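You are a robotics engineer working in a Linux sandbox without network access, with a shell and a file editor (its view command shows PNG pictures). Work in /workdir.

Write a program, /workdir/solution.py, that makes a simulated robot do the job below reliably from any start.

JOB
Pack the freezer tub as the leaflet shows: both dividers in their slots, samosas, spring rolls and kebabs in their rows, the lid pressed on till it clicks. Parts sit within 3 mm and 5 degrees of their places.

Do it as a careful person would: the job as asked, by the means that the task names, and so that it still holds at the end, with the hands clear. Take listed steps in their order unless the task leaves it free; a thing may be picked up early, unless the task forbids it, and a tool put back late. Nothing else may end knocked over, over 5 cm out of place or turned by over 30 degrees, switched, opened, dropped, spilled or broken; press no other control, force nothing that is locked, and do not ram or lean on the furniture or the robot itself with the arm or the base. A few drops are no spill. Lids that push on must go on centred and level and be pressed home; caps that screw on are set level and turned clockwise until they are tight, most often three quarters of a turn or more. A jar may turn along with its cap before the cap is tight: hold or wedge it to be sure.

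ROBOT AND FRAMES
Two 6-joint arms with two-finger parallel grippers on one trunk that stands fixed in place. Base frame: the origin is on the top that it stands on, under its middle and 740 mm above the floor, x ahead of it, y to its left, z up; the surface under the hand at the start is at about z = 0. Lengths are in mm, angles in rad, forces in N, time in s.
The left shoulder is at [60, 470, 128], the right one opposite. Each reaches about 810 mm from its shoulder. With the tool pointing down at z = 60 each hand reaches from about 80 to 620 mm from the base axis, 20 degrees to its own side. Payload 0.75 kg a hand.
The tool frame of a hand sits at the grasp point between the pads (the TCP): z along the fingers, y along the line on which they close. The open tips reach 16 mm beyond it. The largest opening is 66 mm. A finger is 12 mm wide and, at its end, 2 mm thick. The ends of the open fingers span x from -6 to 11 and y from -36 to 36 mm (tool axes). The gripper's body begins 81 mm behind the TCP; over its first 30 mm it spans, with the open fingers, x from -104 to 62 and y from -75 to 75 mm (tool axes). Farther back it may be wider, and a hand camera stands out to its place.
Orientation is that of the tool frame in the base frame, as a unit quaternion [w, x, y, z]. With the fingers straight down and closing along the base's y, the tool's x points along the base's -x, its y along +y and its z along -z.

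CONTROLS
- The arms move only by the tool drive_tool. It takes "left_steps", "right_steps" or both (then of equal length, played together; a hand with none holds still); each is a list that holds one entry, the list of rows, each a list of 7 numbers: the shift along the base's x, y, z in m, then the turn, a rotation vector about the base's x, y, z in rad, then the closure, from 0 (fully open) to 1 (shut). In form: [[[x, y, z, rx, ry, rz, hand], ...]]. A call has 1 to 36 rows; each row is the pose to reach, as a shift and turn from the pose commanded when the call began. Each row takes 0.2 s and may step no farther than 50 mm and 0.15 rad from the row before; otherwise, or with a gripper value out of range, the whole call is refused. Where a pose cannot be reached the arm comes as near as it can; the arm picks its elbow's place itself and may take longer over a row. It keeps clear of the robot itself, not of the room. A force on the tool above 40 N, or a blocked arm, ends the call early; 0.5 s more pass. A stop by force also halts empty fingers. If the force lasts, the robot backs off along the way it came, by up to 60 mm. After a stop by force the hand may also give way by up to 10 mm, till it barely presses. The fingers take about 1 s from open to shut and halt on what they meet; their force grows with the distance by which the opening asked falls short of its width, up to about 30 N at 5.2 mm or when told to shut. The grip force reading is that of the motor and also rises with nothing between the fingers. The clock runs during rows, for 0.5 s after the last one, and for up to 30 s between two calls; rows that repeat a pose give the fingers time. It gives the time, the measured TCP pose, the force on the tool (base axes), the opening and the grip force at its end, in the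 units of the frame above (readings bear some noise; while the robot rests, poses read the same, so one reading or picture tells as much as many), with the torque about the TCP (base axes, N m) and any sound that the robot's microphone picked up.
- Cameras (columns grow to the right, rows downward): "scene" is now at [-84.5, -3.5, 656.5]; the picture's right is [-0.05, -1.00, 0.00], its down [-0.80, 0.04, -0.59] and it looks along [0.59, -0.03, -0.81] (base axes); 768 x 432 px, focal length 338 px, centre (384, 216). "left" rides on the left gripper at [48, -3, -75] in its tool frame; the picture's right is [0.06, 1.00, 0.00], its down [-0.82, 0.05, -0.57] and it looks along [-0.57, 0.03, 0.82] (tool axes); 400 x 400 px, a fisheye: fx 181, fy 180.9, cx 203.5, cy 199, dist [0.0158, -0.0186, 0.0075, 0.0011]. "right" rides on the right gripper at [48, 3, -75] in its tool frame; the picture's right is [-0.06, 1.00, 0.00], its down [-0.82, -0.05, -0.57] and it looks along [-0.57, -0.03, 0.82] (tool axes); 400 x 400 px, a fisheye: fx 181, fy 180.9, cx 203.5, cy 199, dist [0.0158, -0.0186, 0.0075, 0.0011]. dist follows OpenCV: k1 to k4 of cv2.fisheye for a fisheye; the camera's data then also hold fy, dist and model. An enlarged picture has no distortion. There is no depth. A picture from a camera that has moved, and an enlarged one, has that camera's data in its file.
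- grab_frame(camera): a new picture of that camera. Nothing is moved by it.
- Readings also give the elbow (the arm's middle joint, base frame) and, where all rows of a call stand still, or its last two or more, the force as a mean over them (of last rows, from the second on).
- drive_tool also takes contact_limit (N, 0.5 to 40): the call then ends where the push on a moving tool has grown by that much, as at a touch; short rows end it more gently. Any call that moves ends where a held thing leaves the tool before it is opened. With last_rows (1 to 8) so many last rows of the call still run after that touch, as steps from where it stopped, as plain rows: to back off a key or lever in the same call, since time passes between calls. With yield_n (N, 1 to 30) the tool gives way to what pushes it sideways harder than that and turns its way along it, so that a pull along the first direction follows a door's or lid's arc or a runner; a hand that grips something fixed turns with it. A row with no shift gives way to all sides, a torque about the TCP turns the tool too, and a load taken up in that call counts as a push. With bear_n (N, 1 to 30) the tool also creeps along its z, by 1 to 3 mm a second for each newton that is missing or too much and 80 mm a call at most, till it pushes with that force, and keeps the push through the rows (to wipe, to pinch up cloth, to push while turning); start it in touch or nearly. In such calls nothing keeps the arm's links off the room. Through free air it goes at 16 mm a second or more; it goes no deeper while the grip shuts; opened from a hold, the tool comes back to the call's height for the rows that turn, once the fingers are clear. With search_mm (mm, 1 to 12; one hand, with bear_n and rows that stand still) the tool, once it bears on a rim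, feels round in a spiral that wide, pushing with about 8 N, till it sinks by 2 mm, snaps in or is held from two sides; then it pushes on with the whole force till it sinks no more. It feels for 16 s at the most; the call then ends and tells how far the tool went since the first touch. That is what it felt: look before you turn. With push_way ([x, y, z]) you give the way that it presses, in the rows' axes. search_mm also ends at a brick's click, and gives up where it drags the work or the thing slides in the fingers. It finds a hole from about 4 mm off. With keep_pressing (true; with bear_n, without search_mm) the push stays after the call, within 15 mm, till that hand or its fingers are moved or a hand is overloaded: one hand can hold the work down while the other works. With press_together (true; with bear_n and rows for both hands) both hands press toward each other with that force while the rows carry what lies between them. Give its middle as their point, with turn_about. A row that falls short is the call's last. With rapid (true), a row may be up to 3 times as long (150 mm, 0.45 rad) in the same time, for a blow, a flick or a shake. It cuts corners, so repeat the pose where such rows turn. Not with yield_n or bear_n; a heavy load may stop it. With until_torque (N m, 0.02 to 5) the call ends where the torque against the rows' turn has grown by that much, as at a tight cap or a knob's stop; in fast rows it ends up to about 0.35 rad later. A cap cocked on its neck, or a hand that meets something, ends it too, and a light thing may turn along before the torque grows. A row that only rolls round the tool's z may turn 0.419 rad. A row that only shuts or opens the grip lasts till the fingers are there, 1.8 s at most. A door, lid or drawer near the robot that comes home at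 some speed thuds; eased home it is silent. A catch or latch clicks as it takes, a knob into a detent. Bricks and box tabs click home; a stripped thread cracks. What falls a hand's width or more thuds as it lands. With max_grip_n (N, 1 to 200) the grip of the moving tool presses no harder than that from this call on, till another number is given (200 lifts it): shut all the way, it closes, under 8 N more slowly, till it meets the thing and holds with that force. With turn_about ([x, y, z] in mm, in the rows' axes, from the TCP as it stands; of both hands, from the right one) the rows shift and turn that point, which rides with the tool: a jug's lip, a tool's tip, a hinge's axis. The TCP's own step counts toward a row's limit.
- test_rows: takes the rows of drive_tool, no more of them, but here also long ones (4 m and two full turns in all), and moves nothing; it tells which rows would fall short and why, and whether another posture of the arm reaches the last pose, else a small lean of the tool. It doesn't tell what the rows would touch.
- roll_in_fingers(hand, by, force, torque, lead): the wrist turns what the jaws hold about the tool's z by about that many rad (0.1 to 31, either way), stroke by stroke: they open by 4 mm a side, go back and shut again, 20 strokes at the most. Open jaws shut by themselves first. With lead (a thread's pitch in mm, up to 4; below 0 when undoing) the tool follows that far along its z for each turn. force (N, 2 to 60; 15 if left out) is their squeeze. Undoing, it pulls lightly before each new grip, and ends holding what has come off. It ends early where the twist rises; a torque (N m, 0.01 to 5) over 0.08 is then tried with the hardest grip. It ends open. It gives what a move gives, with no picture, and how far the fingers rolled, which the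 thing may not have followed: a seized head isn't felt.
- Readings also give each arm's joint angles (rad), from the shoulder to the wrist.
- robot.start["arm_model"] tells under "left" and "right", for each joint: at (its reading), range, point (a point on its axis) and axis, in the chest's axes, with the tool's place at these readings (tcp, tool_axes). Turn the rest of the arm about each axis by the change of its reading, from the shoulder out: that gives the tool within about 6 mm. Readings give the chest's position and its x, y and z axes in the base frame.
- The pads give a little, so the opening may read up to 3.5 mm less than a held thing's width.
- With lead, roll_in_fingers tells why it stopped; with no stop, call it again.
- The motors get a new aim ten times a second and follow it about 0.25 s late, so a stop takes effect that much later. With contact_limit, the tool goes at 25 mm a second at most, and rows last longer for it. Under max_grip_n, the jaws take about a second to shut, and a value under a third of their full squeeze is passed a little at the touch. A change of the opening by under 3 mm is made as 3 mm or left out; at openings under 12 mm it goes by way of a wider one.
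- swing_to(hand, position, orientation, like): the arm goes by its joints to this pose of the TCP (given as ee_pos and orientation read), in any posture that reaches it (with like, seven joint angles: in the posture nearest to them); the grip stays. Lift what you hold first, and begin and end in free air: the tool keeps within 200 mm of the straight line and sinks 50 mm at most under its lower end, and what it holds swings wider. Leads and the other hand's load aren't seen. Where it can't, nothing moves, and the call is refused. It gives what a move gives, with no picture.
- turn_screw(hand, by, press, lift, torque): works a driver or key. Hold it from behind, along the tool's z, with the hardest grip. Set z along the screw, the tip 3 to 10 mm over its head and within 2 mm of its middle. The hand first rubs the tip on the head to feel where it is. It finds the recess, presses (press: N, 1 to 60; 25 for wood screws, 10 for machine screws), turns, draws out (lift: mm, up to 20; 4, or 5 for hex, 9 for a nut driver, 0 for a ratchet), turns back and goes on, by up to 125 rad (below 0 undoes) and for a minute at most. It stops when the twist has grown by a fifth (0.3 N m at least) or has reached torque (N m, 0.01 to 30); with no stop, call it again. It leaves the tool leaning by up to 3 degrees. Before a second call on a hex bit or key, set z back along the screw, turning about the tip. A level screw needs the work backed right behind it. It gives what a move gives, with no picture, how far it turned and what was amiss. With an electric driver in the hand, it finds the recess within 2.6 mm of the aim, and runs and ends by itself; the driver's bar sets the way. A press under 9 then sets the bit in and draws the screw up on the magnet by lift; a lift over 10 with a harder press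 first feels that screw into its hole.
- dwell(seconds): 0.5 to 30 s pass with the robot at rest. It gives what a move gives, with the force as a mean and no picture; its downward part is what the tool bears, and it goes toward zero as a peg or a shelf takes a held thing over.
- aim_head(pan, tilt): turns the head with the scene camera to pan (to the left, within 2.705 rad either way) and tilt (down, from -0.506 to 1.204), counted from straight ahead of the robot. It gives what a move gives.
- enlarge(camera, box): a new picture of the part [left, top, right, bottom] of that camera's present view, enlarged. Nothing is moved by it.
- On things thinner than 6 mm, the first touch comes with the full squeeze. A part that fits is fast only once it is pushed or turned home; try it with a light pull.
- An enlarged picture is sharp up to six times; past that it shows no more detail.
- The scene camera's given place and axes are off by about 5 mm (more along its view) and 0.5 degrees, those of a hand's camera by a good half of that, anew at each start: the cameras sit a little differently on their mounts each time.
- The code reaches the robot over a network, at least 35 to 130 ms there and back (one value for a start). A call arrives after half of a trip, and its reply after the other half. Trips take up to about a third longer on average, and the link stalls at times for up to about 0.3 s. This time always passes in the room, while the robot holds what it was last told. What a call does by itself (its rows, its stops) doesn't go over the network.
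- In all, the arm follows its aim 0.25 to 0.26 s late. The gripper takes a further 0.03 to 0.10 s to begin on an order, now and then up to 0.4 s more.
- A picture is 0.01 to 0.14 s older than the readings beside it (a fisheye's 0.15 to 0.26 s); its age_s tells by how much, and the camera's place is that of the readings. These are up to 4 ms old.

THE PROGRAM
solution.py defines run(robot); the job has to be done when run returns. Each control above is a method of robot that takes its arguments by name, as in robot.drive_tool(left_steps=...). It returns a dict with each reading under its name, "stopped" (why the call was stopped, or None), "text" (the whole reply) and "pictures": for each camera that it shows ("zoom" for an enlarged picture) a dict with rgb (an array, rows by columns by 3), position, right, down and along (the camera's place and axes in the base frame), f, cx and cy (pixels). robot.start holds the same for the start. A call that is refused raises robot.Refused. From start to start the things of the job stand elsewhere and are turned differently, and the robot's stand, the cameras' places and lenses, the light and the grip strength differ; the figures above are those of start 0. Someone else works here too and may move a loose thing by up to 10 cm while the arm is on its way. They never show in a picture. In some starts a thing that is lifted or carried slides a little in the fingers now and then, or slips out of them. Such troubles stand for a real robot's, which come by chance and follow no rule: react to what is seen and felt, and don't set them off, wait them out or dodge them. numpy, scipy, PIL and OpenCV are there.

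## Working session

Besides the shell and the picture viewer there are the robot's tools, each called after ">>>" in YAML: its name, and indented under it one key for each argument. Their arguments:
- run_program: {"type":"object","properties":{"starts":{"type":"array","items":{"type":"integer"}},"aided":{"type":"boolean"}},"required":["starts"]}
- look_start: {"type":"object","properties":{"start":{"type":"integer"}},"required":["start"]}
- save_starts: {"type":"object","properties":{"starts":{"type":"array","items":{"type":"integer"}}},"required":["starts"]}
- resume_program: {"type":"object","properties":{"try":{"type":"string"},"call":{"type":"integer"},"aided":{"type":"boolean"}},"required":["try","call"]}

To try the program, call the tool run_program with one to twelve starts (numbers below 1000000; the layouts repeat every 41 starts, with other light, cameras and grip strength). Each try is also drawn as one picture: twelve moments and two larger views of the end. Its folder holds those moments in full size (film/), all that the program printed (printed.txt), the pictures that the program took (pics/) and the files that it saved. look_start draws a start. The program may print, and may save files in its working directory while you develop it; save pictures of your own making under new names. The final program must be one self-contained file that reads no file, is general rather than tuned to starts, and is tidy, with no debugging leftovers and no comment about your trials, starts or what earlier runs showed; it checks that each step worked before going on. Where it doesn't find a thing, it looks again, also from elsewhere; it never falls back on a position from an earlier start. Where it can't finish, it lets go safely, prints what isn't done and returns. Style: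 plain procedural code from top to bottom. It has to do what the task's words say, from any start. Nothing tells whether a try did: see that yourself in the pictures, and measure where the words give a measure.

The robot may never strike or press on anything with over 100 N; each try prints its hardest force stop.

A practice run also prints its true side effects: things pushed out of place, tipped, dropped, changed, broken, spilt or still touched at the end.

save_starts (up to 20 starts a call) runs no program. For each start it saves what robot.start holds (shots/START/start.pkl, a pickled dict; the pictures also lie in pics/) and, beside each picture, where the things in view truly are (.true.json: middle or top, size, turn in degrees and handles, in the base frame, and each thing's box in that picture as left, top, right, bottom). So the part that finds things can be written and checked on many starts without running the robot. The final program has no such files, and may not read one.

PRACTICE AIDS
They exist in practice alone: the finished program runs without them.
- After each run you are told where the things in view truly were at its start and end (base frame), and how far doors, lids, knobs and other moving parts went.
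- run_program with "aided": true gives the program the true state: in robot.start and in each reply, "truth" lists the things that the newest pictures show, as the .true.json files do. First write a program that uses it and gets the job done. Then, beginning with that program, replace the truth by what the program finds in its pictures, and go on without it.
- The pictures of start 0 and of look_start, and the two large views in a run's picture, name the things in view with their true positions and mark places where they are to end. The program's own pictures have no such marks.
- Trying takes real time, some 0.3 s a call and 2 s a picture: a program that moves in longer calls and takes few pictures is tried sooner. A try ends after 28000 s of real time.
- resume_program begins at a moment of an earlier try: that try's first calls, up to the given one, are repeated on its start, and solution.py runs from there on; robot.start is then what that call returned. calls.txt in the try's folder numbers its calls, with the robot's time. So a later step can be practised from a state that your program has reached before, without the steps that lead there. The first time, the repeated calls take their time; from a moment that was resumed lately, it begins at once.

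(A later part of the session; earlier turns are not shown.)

>>> run_program:
  starts: [0]
  aided: true

```text
start 0: the program ran to its end; ended at 1 s after 11 calls; force stops 0; side effects: none; picture: runs/002_start0/film.png
truly, at the start (base frame, mm): freezer tub middle [402.0, -8.0, 33.0], turned -90.0 degrees; teal divider middle [245.0, -8.0, 38.0], turned -90.0 degrees; teal divider middle [205.0, -8.0, 38.0], turned -90.0 degrees; samosa middle [146.0, 318.0, 11.0], turned -133.0 degrees; samosa middle [397.0, 280.0, 23.0], turned -31.0 degrees; samosa middle [534.0, 360.0, 14.0], turned 36.0 degrees; spring roll middle [435.0, 380.0, 24.0], turned -87.0 degrees; spring roll middle [355.0, 393.0, 24.0], turned -88.0 degrees; spring roll middle [153.0, 148.0, 12.0], turned -115.0 degrees; spring roll middle [306.0, 267.0, 24.0], turned -93.0 degrees; kebab middle [465.0, 187.0, 21.0], turned -90.0 degrees; kebab middle [385.0, 187.0, 21.0], turned -20.0 degrees; kebab middle [155.0, 63.0, 9.0], turned 179.0 degrees; kebab middle [237.0, 274.0, 21.0], turned -31.0 degrees; clear lid middle [378.0, -304.0, 27.0], turned 0.0 degrees; yellow napkin middle [386.0, -594.0, 18.0], its own corners [[355.0, -617.0, 1.0], [272.0, -558.0, 13.0], [461.0, -622.0, 18.0], [483.0, -660.0, 1.0]], 20% lying open
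truly, at the end (base frame, mm): freezer tub middle [402.0, -8.0, 33.0], turned -90.0 degrees; teal divider middle [245.0, -8.0, 38.0], turned -90.0 degrees; teal divider middle [205.0, -8.0, 38.0], turned -90.0 degrees; samosa middle [146.0, 318.0, 11.0], turned -133.0 degrees; samosa middle [397.0, 280.0, 23.0], turned -31.0 degrees; samosa middle [534.0, 360.0, 14.0], turned 36.0 degrees; spring roll middle [435.0, 380.0, 24.0], turned -87.0 degrees; spring roll middle [355.0, 393.0, 24.0], turned -88.0 degrees; spring roll middle [153.0, 148.0, 12.0], turned -115.0 degrees; spring roll middle [306.0, 267.0, 24.0], turned -93.0 degrees; kebab middle [465.0, 187.0, 21.0], turned -90.0 degrees; kebab middle [385.0, 187.0, 21.0], turned -20.0 degrees; kebab middle [155.0, 63.0, 9.0], turned 179.0 degrees; kebab middle [237.0, 274.0, 21.0], turned -31.0 degrees; clear lid middle [378.0, -304.0, 27.0], turned 0.0 degrees; yellow napkin middle [386.0, -594.0, 18.0], its own corners [[355.0, -617.0, 1.0], [272.0, -558.0, 13.0], [461.0, -622.0, 18.0], [483.0, -660.0, 1.0]], 20% lying open
5.0, -8.0, 38.0], 'size': [219.0, 3.0, 36.0], 'yaw': -90.0, 'tilt': 0, 'foot_top_z': [20.0, 56.0]}, {'name': 'samosa', 'centre': [146.0, 318.0, 11.0], 'size': [60.0, 53.0, 21.0], 'yaw': -133.0, 'tilt': 0, 'foot_top_z': [0.0, 21.0]}, {'name': 'samosa', 'centre': [397.0, 280.0, 23.0], 'size': [60.0, 53.0, 21.0], 'yaw': -31.0, 'tilt': 0, 'foot_top_z': [12.0, 33.0]}, {'name': 'samosa', 'centre': [534.0, 360.0, 14.0], 'size': [60.0, 53.0, 21.0], 'yaw': 36.0, 'tilt': 13, 'foot_top_z': [-2.0, 31.0]}, {'name': 'spring roll', 'centre': [435.0, 380.0, 24.0], 'size': [78.0, 27.0, 23.0], 'yaw': -87.0, 'tilt': 0, 'foot_top_z': [12.0, 35.0]}, {'name': 'spring roll', 'centre': [355.0, 393.0, 24.0], 'size':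 [78.0, 27.0, 23.0], 'yaw': -88.0, 'tilt': 0, 'foot_top_z': [12.0, 35.0]}, {'name': 'spring roll', 'centre': [153.0, 148.0, 12.0], 'size': [78.0, 27.0, 23.0], 'yaw': -115.0, 'tilt': 0, 'foot_top_z': [0.0, 23.0]}, {'name': 'spring roll', 'centre': [306.0, 267.0, 24.0], 'size': [78.0, 27.0, 23.0], 'yaw': -93.0, 'tilt': 0, 'foot_top_z': [12.0, 35.0]}, {'name': 'kebab', 'centre': [465.0, 187.0, 21.0], 'size': [41.0, 41.0, 18.0], 'yaw': -90.0, 'tilt': 0, 'foot_top_z': [12.0, 30.0]}, {'name': 'kebab', 'centre': [385.0, 187.0, 21.0], 'size': [41.0, 41.0, 18.0], 'yaw': -20.0, 'tilt': 0, 'foot_top_z': [12.0, 30.0]}, {'name': 'kebab', 'centre': [155.0, 63.0, 9.0], 'size': [41.0, 41.0, 18.0], 'yaw': 179.0, 'tilt': 0, 'foot_top_z': [0.0, 18.0]}, {'name': 'kebab', 'centre': [237.0, 274.0, 21.0], 'size': [41.0, 41.0, 18.0], 'yaw': -31.0, 'tilt': 0, 'foot_top_z': [12.0, 30.0]}, {'name': 'clear lid', 'centre': [378.0, -304.0, 27.0], 'size': [278.0, 234.0, 29.0], 'yaw': 0.0, 'tilt': 0, 'foot_top_z': [12.0, 41.0]}, {'name': 'yellow napkin', 'centre': [386.0, -594.0, 18.0], 'corners': [[276.0, -567.0, 5.0], [483.0, -660.0, 1.0], [501.0, -579.0, 2.0], [272.0, -558.0, 13.0]], 'top_z': 78.0, 'own_corners': [[355.0, -617.0, 1.0], [272.0, -558.0, 13.0], [461.0, -622.0, 18.0], [483.0, -660.0, 1.0]], 'lies_open': 0.2}]
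['Refused', '__class__', '__copy__', '__deepcopy__', '__delattr__', '__dict__', '__dir__', '__doc__', '__eq__', '__firstlineno__', '__format__', '__ge__', '__getattr__', '__getattribute__', '__getstate__', '__gt__', '__hash__', '__init__', '__init_subclass__', '__le__', '__lt__', '__module__', '__ne__', '__new__', '__reduce__', '__reduce_ex__', '__repr__', '__setattr__', '__sizeof__', '__static_attributes__', '__str__', '__subclasshook__', '__weakref__', '_answer', '_n', 'start']
```

>>> look_start:
  start: 3

```text
time: 0.0
left_ee_pos: [404.7, 327.4, 227.5]
left_orientation: [-0.006, 0.001, 1.0, 0.003]
left_force: [0.5, -0.7, 0.3]
left_torque: [-0.02, -0.02, 0.02]
left_gripper_width: 66.0
left_grasp_force: 0.0
left_joint angles: [0.393, 0.056, 0.0, 1.506, 0.0, 1.595, 0.391]
left_elbow: [129.9, 440.9, 424.0]
right_ee_pos: [395.8, -469.3, 222.3]
right_orientation: [-0.007, 0.0, 1.0, -0.001]
right_force: [-0.3, 0.4, 0.4]
right_torque: [0.02, -0.03, 0.0]
right_gripper_width: 66.0
right_grasp_force: 0.0
right_joint angles: [0.003, -0.068, 0.0, 1.67, -0.002, 1.553, 0.002]
right_elbow: [99.0, -470.2, 431.0]
chest position: [0.2, -0.1, 128.0]
chest axes: [[1.0, 0.0, 0.0], [0.0, 1.0, 0.0], [0.0, 0.0, 1.0]]
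head pan, tilt: [-0.372, 0.991]
pictures: runs/003_start3/pics/000_scene.png, runs/003_start3/pics/000_right.png, runs/003_start3/pics/000_left.png
```

```bash
cd /workdir; ls runs/002_start0 runs/002_start0/*/; head -c 2500 runs/002_start0/printed.txt; cat runs/002_start0/calls.txt
```

```text
runs/002_start0:
calls.txt
film
film.png
pics
printed.txt
solution.py

runs/002_start0/film/:
00_0s.png
01_0s.png
02_0s.png
03_0s.png
04_0s.png
05_0s.png
06_1s.png
07_1s.png
08_1s.png
09_1s.png
10_1s.png
11_1s.png

runs/002_start0/pics/:
000_left.json
000_left.png
000_right.json
000_right.png
000_scene.json
000_scene.png
001_zoom.json
001_zoom.png
002_zoom.json
002_zoom.png
003_zoom.json
003_zoom.png
004_zoom.json
004_zoom.png
005_zoom.json
005_zoom.png
006_zoom.json
006_zoom.png
007_zoom.json
007_zoom.png
008_zoom.json
008_zoom.png
009_zoom.json
009_zoom.png
010_zoom.json
010_zoom.png
011_zoom.json
011_zoom.png
[255, 35, 455, 175] (432, 768, 3) {'position': array([-84.5,  -3.5, 656.5]), 'right': array([-0.0469, -0.9989,  0.    ]), 'down': array([-0.8045,  0.0378, -0.5927]), 'along': array([ 0.5921, -0.0278, -0.8054]), 'f': 1041.8, 'cx': 473.5, 'cy': 558.5, 'age_s': 0.017}
[262, 55, 362, 115] (432, 768, 3) {'position': array([-84.5,  -3.5, 656.5]), 'right': array([-0.0469, -0.9989,  0.    ]), 'down': array([-0.8045,  0.0378, -0.5927]), 'along': array([ 0.5921, -0.0278, -0.8054]), 'f': 2430.8, 'cx': 902.4, 'cy': 1159.2, 'age_s': 0.037}
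[350, 55, 450, 115] (432, 768, 3) {'position': array([-84.5,  -3.5, 656.5]), 'right': array([-0.0469, -0.9989,  0.    ]), 'down': array([-0.8045,  0.0378, -0.5927]), 'along': array([ 0.5921, -0.0278, -0.8054]), 'f': 2430.8, 'cx': 268.8, 'cy': 1159.2, 'age_s': 0.047}
[272, 110, 372, 170] (432, 768, 3) {'position': array([-84.5,  -3.5, 656.5]), 'right': array([-0.0469, -0.9989,  0.    ]), 'down': array([-0.8045,  0.0378, -0.5927]), 'along': array([ 0.5921, -0.0278, -0.8054]), 'f': 2430.8, 'cx': 830.4, 'cy': 763.2, 'age_s': 0.024}
[352, 110, 452, 170] (432, 768, 3) {'position': array([-84.5,  -3.5, 656.5]), 'right': array([-0.0469, -0.9989,  0.    ]), 'down': array([-0.8045,  0.0378, -0.5927]), 'along': array([ 0.5921, -0.0278, -0.8054]), 'f': 2430.8, 'cx': 254.4, 'cy': 763.2, 'age_s': 0.034}
[395, 115, 450, 165] (432, 768, 3) {'position': array([-84.5,  -3.5, 656.5]), 'right': array([-0.0469, -0.9989,  0.    ]), 'down': array([-0.8045,  0.0378, -0.5927]), 'along': array([ 0.5921, -0.0278, -0.8054]), 'f': 2916.9, 'cx': 51.4, 'cy': 872.6, 'age_s': 0.044}
[305, 155, 450, 260] (432, 768, 3) {'position': array([-84.5,  -3.5, 656.5]), 'right': array([-0.0469, -0.9989,  0.    ]), 'down': array([-0.8045,  0.0378, -0.5927]), 'along': array([ 0.5921, -0.0278, -0.8054]), 'f': 1389.0, 'cx': 410.7, 'cy': 251.0, 'age_s': 0.02}
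[315, 250, 445, 305] (432, 768, 3) {'position': array([-84.5,  -3.5, 656.5]), 'right': array([-0.0469, -0.9989,  0.    ]), 'down': array([-0.8045,  0.0378, -0.5927]), 'along': array([ 0.5921, -0.0278, -0.8054]), 'f': 1994.5, 'cx': 407.6, 'cy': -147.3, 'age_s': 0.04}
[435, 160, 590, 280] (432, 768, 3) {'position': array([-84.5,  -3.5, 656.5]), 'right': array([-0.0469, -0.9989,  0.    ]), 'down': array([-0.8045,  0.0378, -0.5927]), 'along': array([ 0.5921, -0.0278, -0.8054]), 'f': 1215.4, 'cx': -78.6, 'cy': 201.6, 'age_s': 0.017}
[170, 160, 320, 300] (432, 768, 3) {'position': array([-84.5,  -3.5, 656.5]), 'right': array([-0.0461 0.1 s enlarge
2 0.2 s enlarge
3 0.3 s enlarge
4 0.4 s enlarge
5 0.5 s enlarge
6 0.6 s enlarge
7 0.8 s enlarge
8 0.9 s enlarge
9 1.0 s enlarge
10 1.1 s enlarge
11 1.2 s enlarge
```

View /workdir/runs/002_start0/film.png

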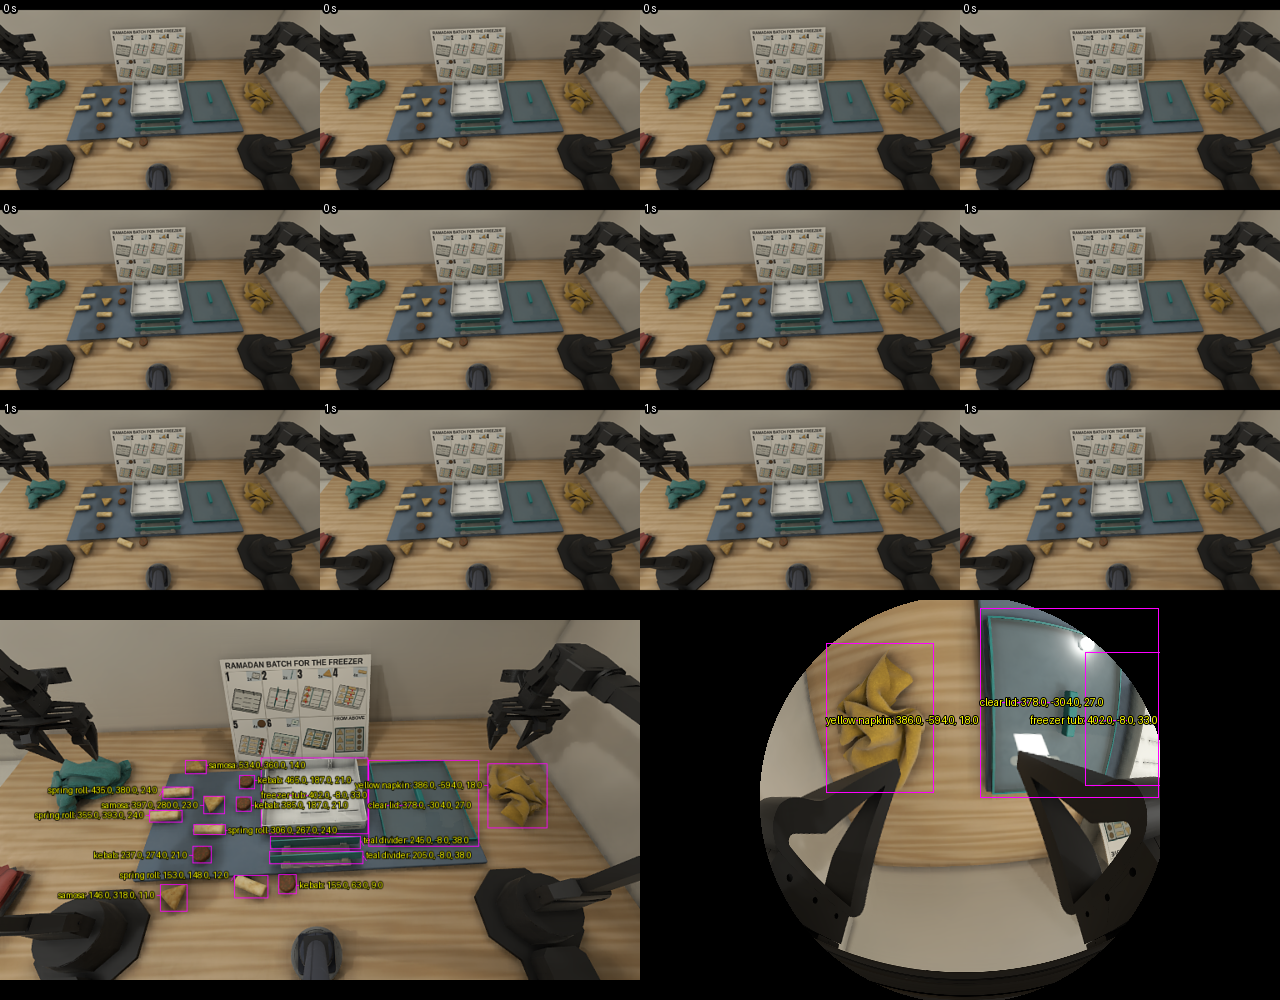

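```bash
cd /workdir; cat > mont.py <<'EOF'
import sys
from PIL import Image
def mont(files,out,cols=2,scale=1.0):
    ims=[Image.open(f).convert('RGB') for f in files]
    w=int(max(i.width for i in ims)*scale);h=int(max(i.height for i in ims)*scale)
    rows=(len(ims)+cols-1)//cols
    W=Image.new('RGB',(w*cols,h*rows))
    for k,i in enumerate(ims):
        W.paste(i.resize((int(i.width*scale),int(i.height*scale)),Image.LANCZOS),((k%cols)*w,(k//cols)*h))
    W.save(out)
if __name__=='__main__':
    mont(sys.argv[4:],sys.argv[1],int(sys.argv[2]),float(sys.argv[3]))
EOF
P=runs/002_start0/pics; python3 mont.py tmp/a.png 2 1 $P/00[1-6]_zoom.png; python3 mont.py tmp/b.png 2 1 $P/00[7-9]_zoom.png $P/01*_zoom.png
```

```text
(no output)
```

View /workdir/tmp/a.png

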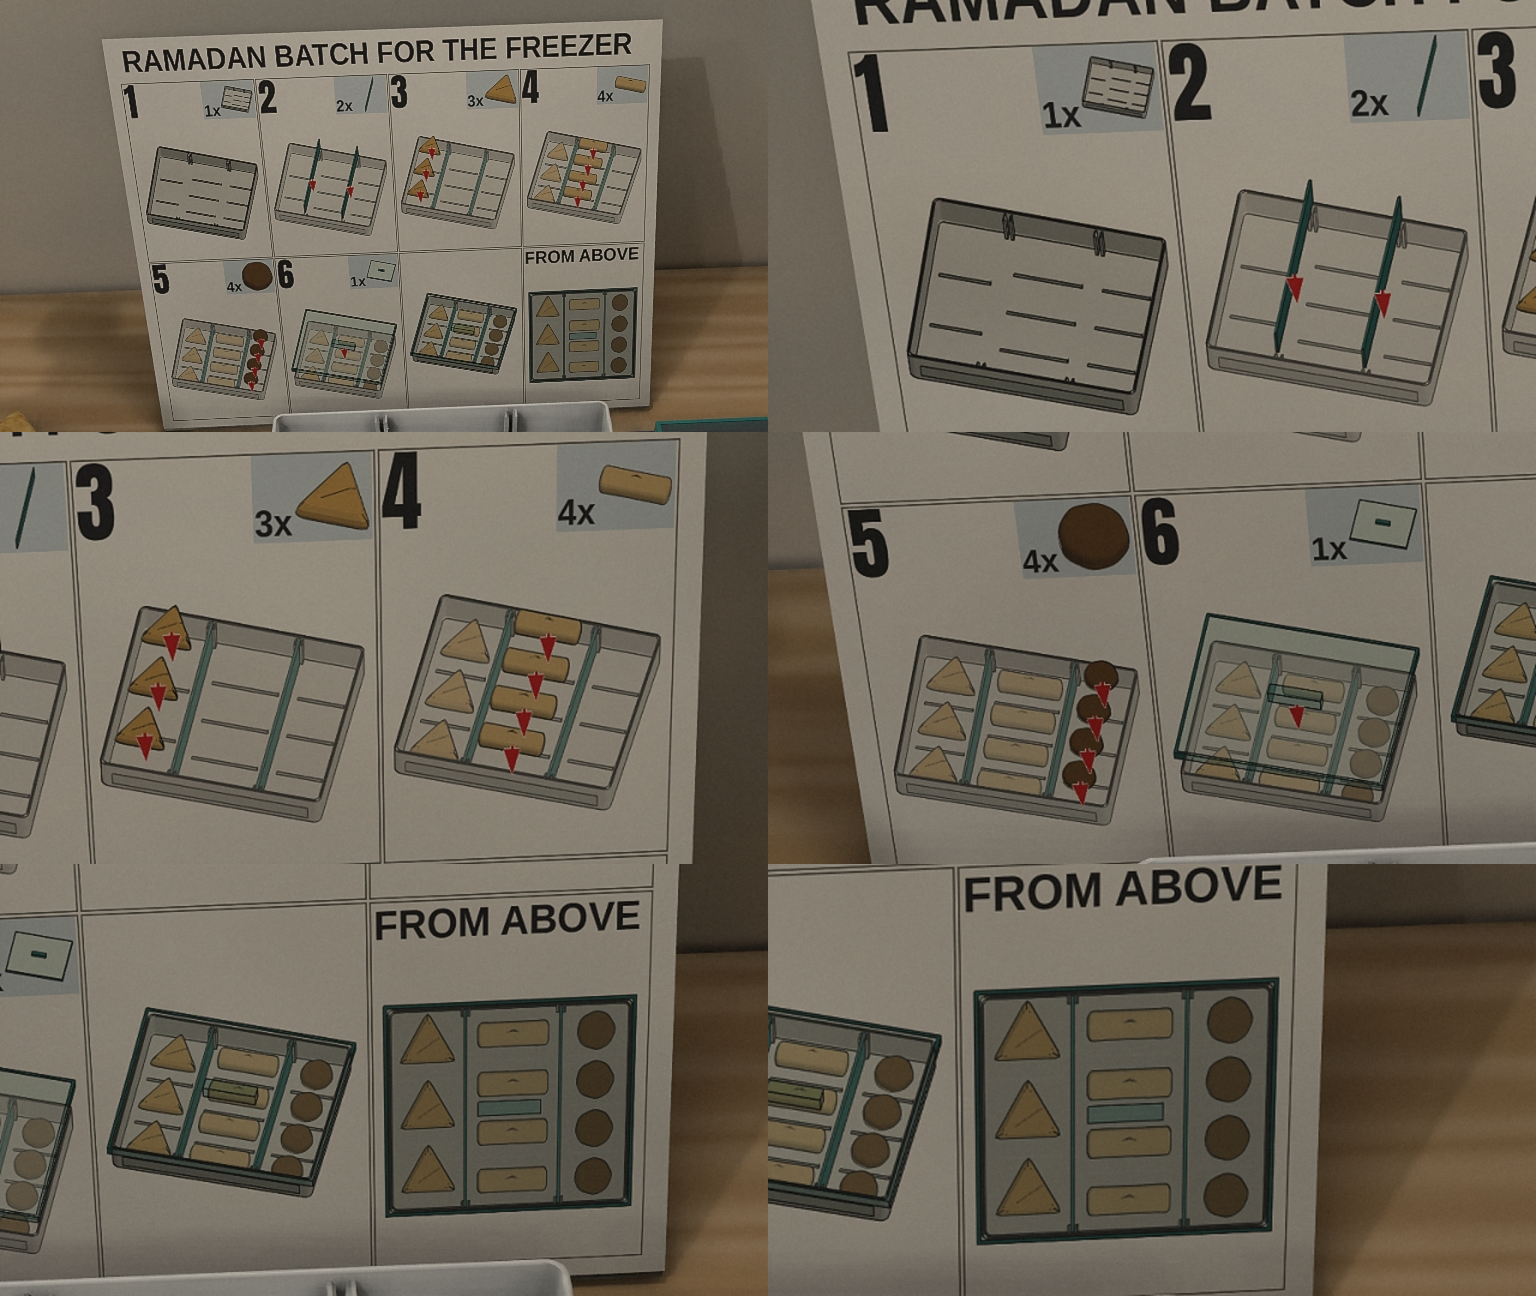

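View /workdir/tmp/b.png

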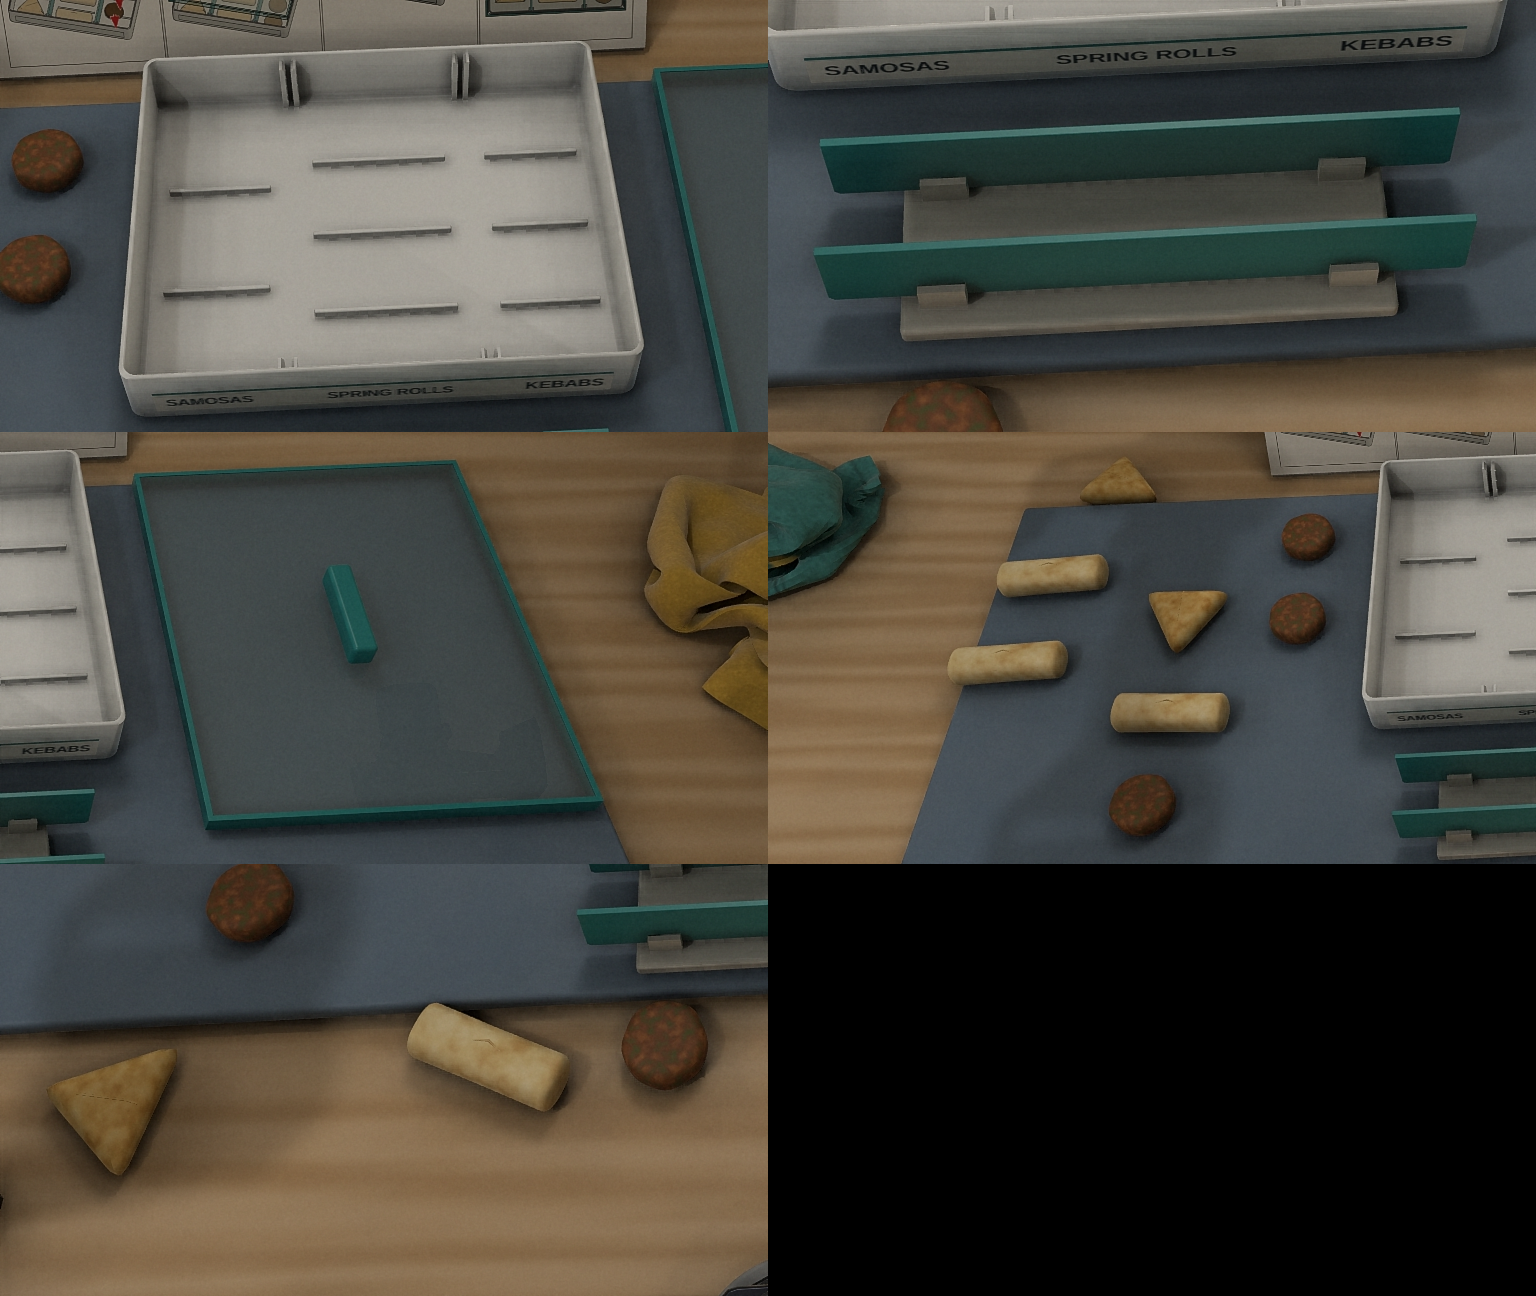

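```bash
cd /workdir; python3 -c "
import json
for s in range(20):
    t=json.load(open(f'shots/{s}/pics/000_scene.true.json'))
    c=json.load(open(f'shots/{s}/pics/000_scene.json'))
    print(s,[(o['name'][:5],o.get('centre'),o.get('yaw')) for o in t['things'] if o['name'] in('freezer tub','clear lid')],[(o['centre'],o['yaw']) for o in t['things'] if 'divider' in o['name']][0],c['position'],c['f'])
    print('     tilted',[(o['name'],o.get('centre'),o.get('tilt')) for o in t['things'] if o.get('tilt')], len([o for o in t['things'] if o['name'] in ('samosa','spring roll','kebab')]))
"
python3 - <<'EOF'
import cv2,numpy as np
im=cv2.imread('/workdir/runs/002_start0/pics/006_zoom.png')
c=im[90:400,180:540]
cv2.imwrite('/workdir/tmp/a.png',cv2.resize(np.clip(c*1.7,0,255).astype(np.uint8),None,fx=4,fy=4,interpolation=cv2.INTER_CUBIC))
EOF
```

```text
0 [('freez', [402.0, -8.0, 33.0], -90.0), ('clear', [378.0, -304.0, 27.0], 0.0)] ([245.0, -8.0, 38.0], -90.0) [-84.5, -3.5, 656.5] 337.6
     tilted [('samosa', [534.0, 360.0, 14.0], 13)] 11
1 [('freez', [402.0, -8.0, 33.0], -90.0), ('clear', [340.0, -339.0, 27.0], 14.0)] ([245.0, -8.0, 38.0], -90.0) [-91.0, -0.4, 649.1] 345.4
     tilted [('spring roll', [165.0, 164.0, 20.0], 17)] 11
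2 [('freez', [402.0, -8.0, 33.0], -90.0), ('clear', [309.0, -293.0, 27.0], 180.0)] ([245.0, -8.0, 38.0], -90.0) [-90.5, -0.5, 649.5] 351.0
     tilted [('spring roll', [132.0, 306.0, 12.0], 180)] 11
3 [('freez', [405.0, -145.0, 33.0], -90.0), ('clear', [305.0, -446.0, 27.0], 85.0)] ([245.0, -108.0, 38.0], -90.0) [-92.9, -26.2, 652.4] 342.1
     tilted [] 11
4 [('freez', [402.0, -58.0, 33.0], -90.0), ('clear', [350.0, -350.0, 27.0], 0.0)] ([245.0, -58.0, 38.0], -90.0) [-90.3, 7.5, 650.2] 261.2
     tilted [('spring roll', [538.0, 255.0, 19.0], 38)] 11
5 [('freez', [402.0, -58.0, 33.0], -90.0), ('clear', [325.0, -396.0, 27.0], 10.0)] ([245.0, -58.0, 38.0], -90.0) [-96.1, -5.9, 644.5] 280.3
     tilted [('samosa', [538.0, 282.0, 13.0], 9)] 11
6 [('freez', [402.0, -8.0, 33.0], -90.0), ('clear', [350.0, -300.0, 27.0], 0.0)] ([245.0, -8.0, 38.0], -90.0) [-99.5, -2.4, 641.4] 286.7
     tilted [] 11
7 [('freez', [402.0, -58.0, 33.0], -90.0), ('clear', [316.0, -403.0, 27.0], -169.0)] ([245.0, -58.0, 38.0], -90.0) [-87.8, -7.5, 652.9] 336.4
     tilted [('spring roll', [541.0, 318.0, 19.0], 30)] 11
8 [('freez', [401.0, -109.0, 33.0], -91.0), ('clear', [346.0, -400.0, 27.0], -1.0)] ([244.0, -107.0, 38.0], -91.0) [-89.2, -1.7, 651.0] 271.6
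     tilted [('samosa', [565.0, 222.0, 10.0], 177), ('spring roll', [176.0, 305.0, 22.0], 19)] 11
9 [('freez', [402.0, -108.0, 33.0], -90.0), ('clear', [308.0, -435.0, 27.0], 109.0)] ([245.0, -108.0, 38.0], -90.0) [-85.1, -2.5, 655.6] 258.8
     tilted [('samosa', [147.0, 339.0, 11.0], 6)] 11
10 [('freez', [402.0, -108.0, 33.0], -90.0), ('clear', [350.0, -436.0, 27.0], -104.0)] ([245.0, -108.0, 38.0], -90.0) [-94.4, -24.1, 650.0] 347.7
     tilted [('samosa', [541.0, 222.0, 12.0], 21), ('samosa', [535.0, 308.0, 13.0], 33), ('spring roll', [172.0, 252.0, 21.0], 21)] 11
11 [('freez', [402.0, -108.0, 33.0], -90.0), ('clear', [310.0, -416.0, 27.0], 92.0)] ([245.0, -108.0, 38.0], -90.0) [-92.1, 0.1, 648.0] 258.8
     tilted [('samosa', [157.0, 329.0, 14.0], 12), ('samosa', [539.0, 208.0, 13.0], 30)] 11
12 [('freez', [402.0, -8.0, 33.0], -90.0), ('clear', [335.0, -322.0, 27.0], 26.0)] ([245.0, -8.0, 38.0], -90.0) [-100.3, -7.8, 641.2] 309.2
     tilted [] 11
13 [('freez', [402.0, -58.0, 33.0], -90.0), ('clear', [350.0, -350.0, 27.0], 0.0)] ([245.0, -58.0, 38.0], -90.0) [-104.3, -17.0, 639.7] 268.1
     tilted [('spring roll', [540.0, 296.0, 19.0], 14), ('kebab', [173.0, 236.0, 18.0], 45)] 11
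14 [('freez', [402.0, -108.0, 33.0], -90.0), ('clear', [338.0, -481.0, 27.0], -176.0)] ([245.0, -108.0, 38.0], -90.0) [-105.1, -21.5, 640.3] 265.0
     tilted [('samosa', [144.0, 284.0, 11.0], 9)] 11
15 [('freez', [402.0, -8.0, 33.0], -90.0), ('clear', [350.0, -300.0, 27.0], 0.0)] ([245.0, -8.0, 38.0], -90.0) [-95.0, 3.9, 645.4] 340.1
     tilted [('spring roll', [538.0, 376.0, 19.0], 15), ('spring roll', [537.0, 292.0, 20.0], 14), ('spring roll', [302.0, 470.0, 12.0], 180), ('kebab', [163.0, 215.0, 15.0], 24)] 11
16 [('freez', [402.0, -108.0, 33.0], -90.0), ('clear', [350.0, -400.0, 27.0], 0.0)] ([245.0, -108.0, 38.0], -90.0) [-87.6, -16.9, 654.9] 326.1
     tilted [('samosa', [543.0, 181.0, 14.0], 11), ('spring roll', [535.0, 286.0, 20.0], 15), ('spring roll', [287.0, 339.0, 21.0], 17)] 11
17 [('freez', [402.0, -8.0, 33.0], -90.0), ('clear', [350.0, -300.0, 27.0], 0.0)] ([245.0, -8.0, 38.0], -90.0) [-84.4, -3.2, 656.6] 262.2
     tilted [] 11
18 [('freez', [402.0, -8.0, 33.0], -90.0), ('clear', [350.0, -300.0, 27.0], 0.0)] ([245.0, -8.0, 38.0], -90.0) [-98.0, 9.2, 643.3] 290.4
     tilted [('samosa', [545.0, 277.0, 13.0], 26), ('spring roll', [240.0, 441.0, 21.0], 16)] 11
19 [('freez', [402.0, -108.0, 33.0], -90.0), ('clear', [350.0, -400.0, 27.0], 0.0)] ([245.0, -108.0, 38.0], -90.0) [-89.1, -20.4, 654.3] 287.5
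     tilted [('samosa', [525.0, 303.0, 22.0], 44), ('samosa', [532.0, 182.0, 18.0], 18)] 11
```

View /workdir/tmp/a.png

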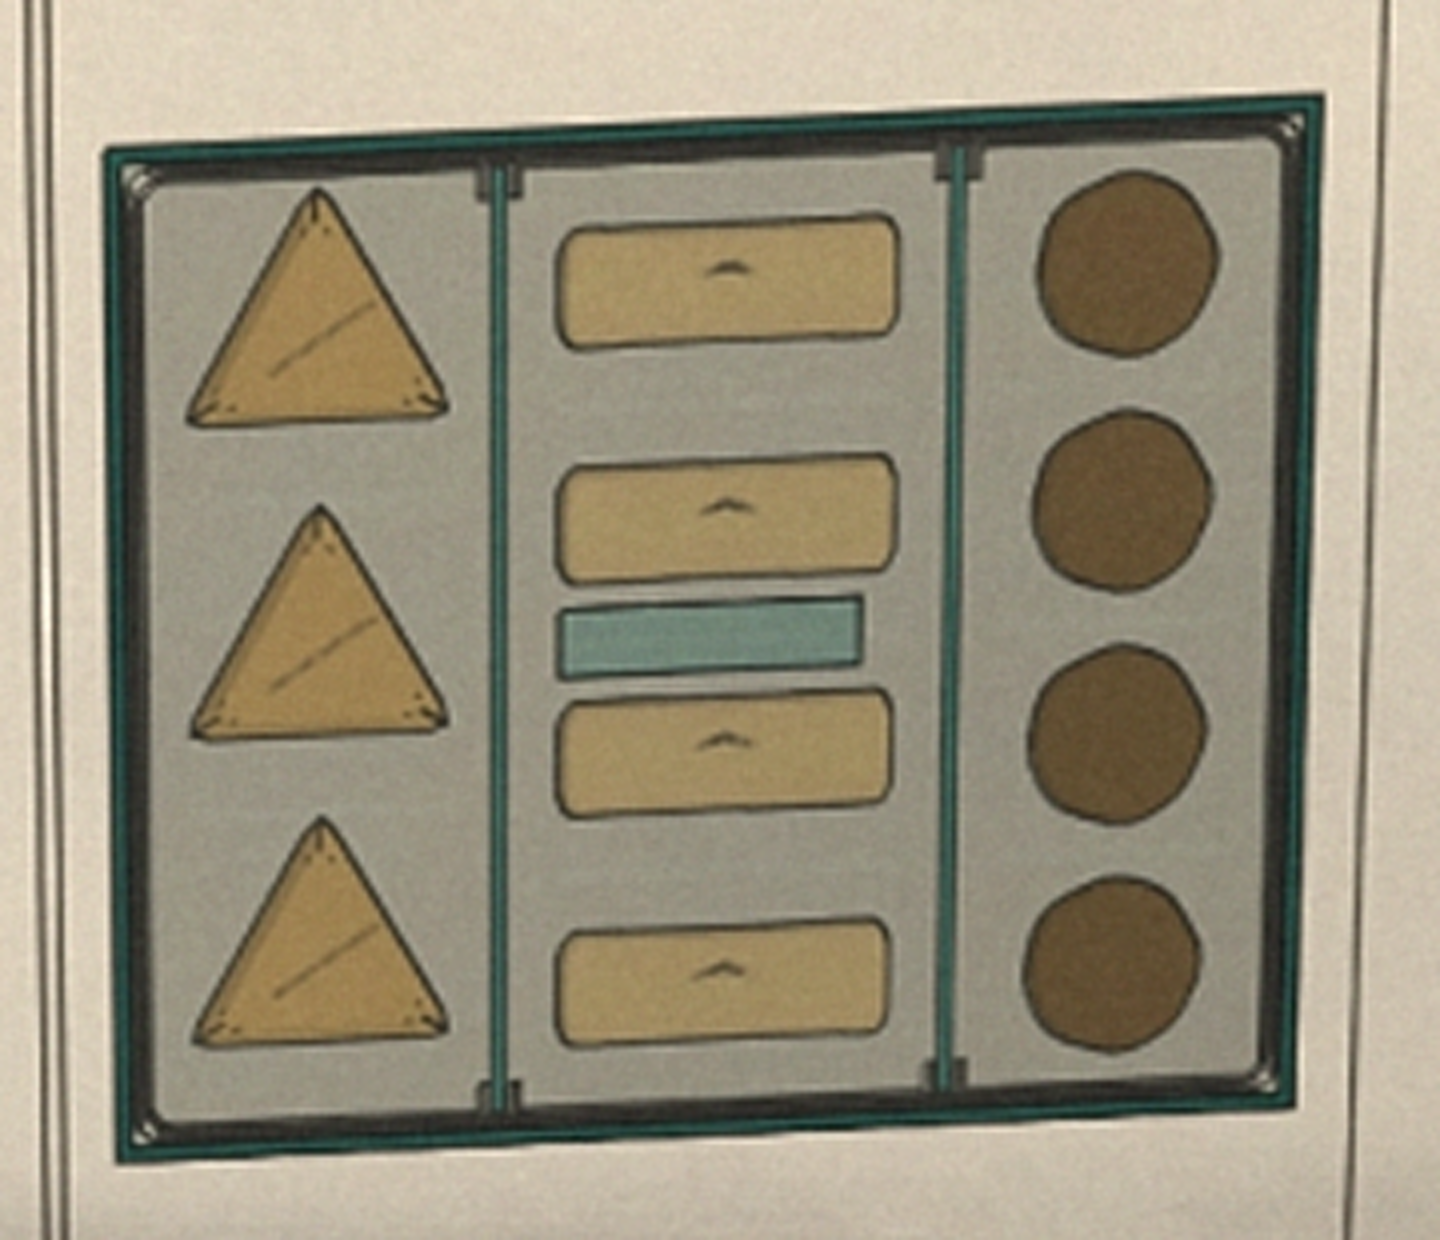

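```bash
cd /workdir; python3 - <<'EOF'
import cv2,numpy as np
im=cv2.imread('tmp/a.png')
src=np.float32([[104,148],[1324,93],[1296,1107],[116,1163]])
S=4;M=10
dst=np.float32([[0,0],[278,0],[278,234],[0,234]])*S+M*S
H=cv2.getPerspectiveTransform(src,dst)
r=cv2.warpPerspective(im,H,((278+2*M)*S,(234+2*M)*S),flags=cv2.INTER_CUBIC)
cv2.imwrite('tmp/rect.png',r)
b=cv2.GaussianBlur(r,(0,0),1.5).astype(float)
sat=(b[...,2]-b[...,0])/(b[...,2]+b[...,0]+1)
m=(sat>0.2).astype(np.uint8)
m=cv2.morphologyEx(m,cv2.MORPH_CLOSE,np.ones((9,9)))
n,l,st,ce=cv2.connectedComponentsWithStats(m)
for i in range(1,n):
    if st[i,4]>5000:
        x,y,w,h,a=st[i]
        f=lambda u,v:(round((u)/S-M-139,1),round(117-((v)/S-M),1))
        print('centroid',f(*ce[i]),'bboxc',f(x+w/2-.5,y+h/2-.5),'size',w/S,h/S, 'area',a/16)
teal=((b[...,1]-b[...,2])>20)
row=teal[300:340].mean(0)
print([(round(i/S-M-139,1)) for i in np.nonzero(np.diff(row>0.5))[0]])
row=teal[700:740].mean(0)
print([(round(i/S-M-139,1)) for i in np.nonzero(np.diff(row>0.5))[0]])
row=teal[500:516].mean(0)
print([(round(i/S-M-139,1)) for i in np.nonzero(np.diff(row>0.5))[0]])
EOF
```

```text
centroid (np.float64(-90.7), np.float64(71.8)) bboxc (np.float64(-90.8), np.float64(79.0)) size 57.25 51.75 area 1723.5
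centroid (np.float64(94.8), np.float64(80.5)) bboxc (np.float64(94.9), np.float64(80.4)) size 40.5 41.0 area 1268.125
centroid (np.float64(3.6), np.float64(80.7)) bboxc (np.float64(3.6), np.float64(80.8)) size 77.5 26.75 area 1968.8125
centroid (np.float64(94.8), np.float64(26.6)) bboxc (np.float64(94.8), np.float64(26.6)) size 40.25 40.5 area 1263.6875
centroid (np.float64(3.2), np.float64(26.7)) bboxc (np.float64(3.2), np.float64(26.9)) size 77.75 27.0 area 1925.5625
centroid (np.float64(-90.6), np.float64(-0.2)) bboxc (np.float64(-90.8), np.float64(7.1)) size 57.25 52.0 area 1729.9375
centroid (np.float64(94.7), np.float64(-27.3)) bboxc (np.float64(94.8), np.float64(-27.4)) size 40.75 40.5 area 1261.375
centroid (np.float64(3.5), np.float64(-27.3)) bboxc (np.float64(3.4), np.float64(-27.1)) size 78.0 27.0 area 1972.375
centroid (np.float64(-90.5), np.float64(-71.9)) bboxc (np.float64(-90.9), np.float64(-64.8)) size 57.5 51.75 area 1720.3125
centroid (np.float64(94.7), np.float64(-81.1)) bboxc (np.float64(94.8), np.float64(-81.1)) size 40.75 40.5 area 1264.0
centroid (np.float64(3.5), np.float64(-81.0)) bboxc (np.float64(3.1), np.float64(-81.0)) size 77.5 26.75 area 1951.5
[np.float64(-138.5), np.float64(-136.0), np.float64(-50.5), np.float64(-48.2), np.float64(54.2), np.float64(56.5), np.float64(135.2), np.float64(137.5)]
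[np.float64(-138.2), np.float64(-136.2), np.float64(-50.2), np.float64(-48.2), np.float64(54.5), np.float64(56.5), np.float64(135.2), np.float64(137.5)]
[np.float64(-138.5), np.float64(-136.0), np.float64(-50.2), np.float64(-48.2), np.float64(-19.0), np.float64(-18.8), np.float64(-17.0), np.float64(-16.2), np.float64(-16.0), np.float64(-15.8), np.float64(24.2), np.float64(24.8), np.float64(30.0), np.float64(30.2), np.float64(30.5), np.float64(30.8), np.float64(54.2), np.float64(56.5), np.float64(135.2), np.float64(137.5)]
```

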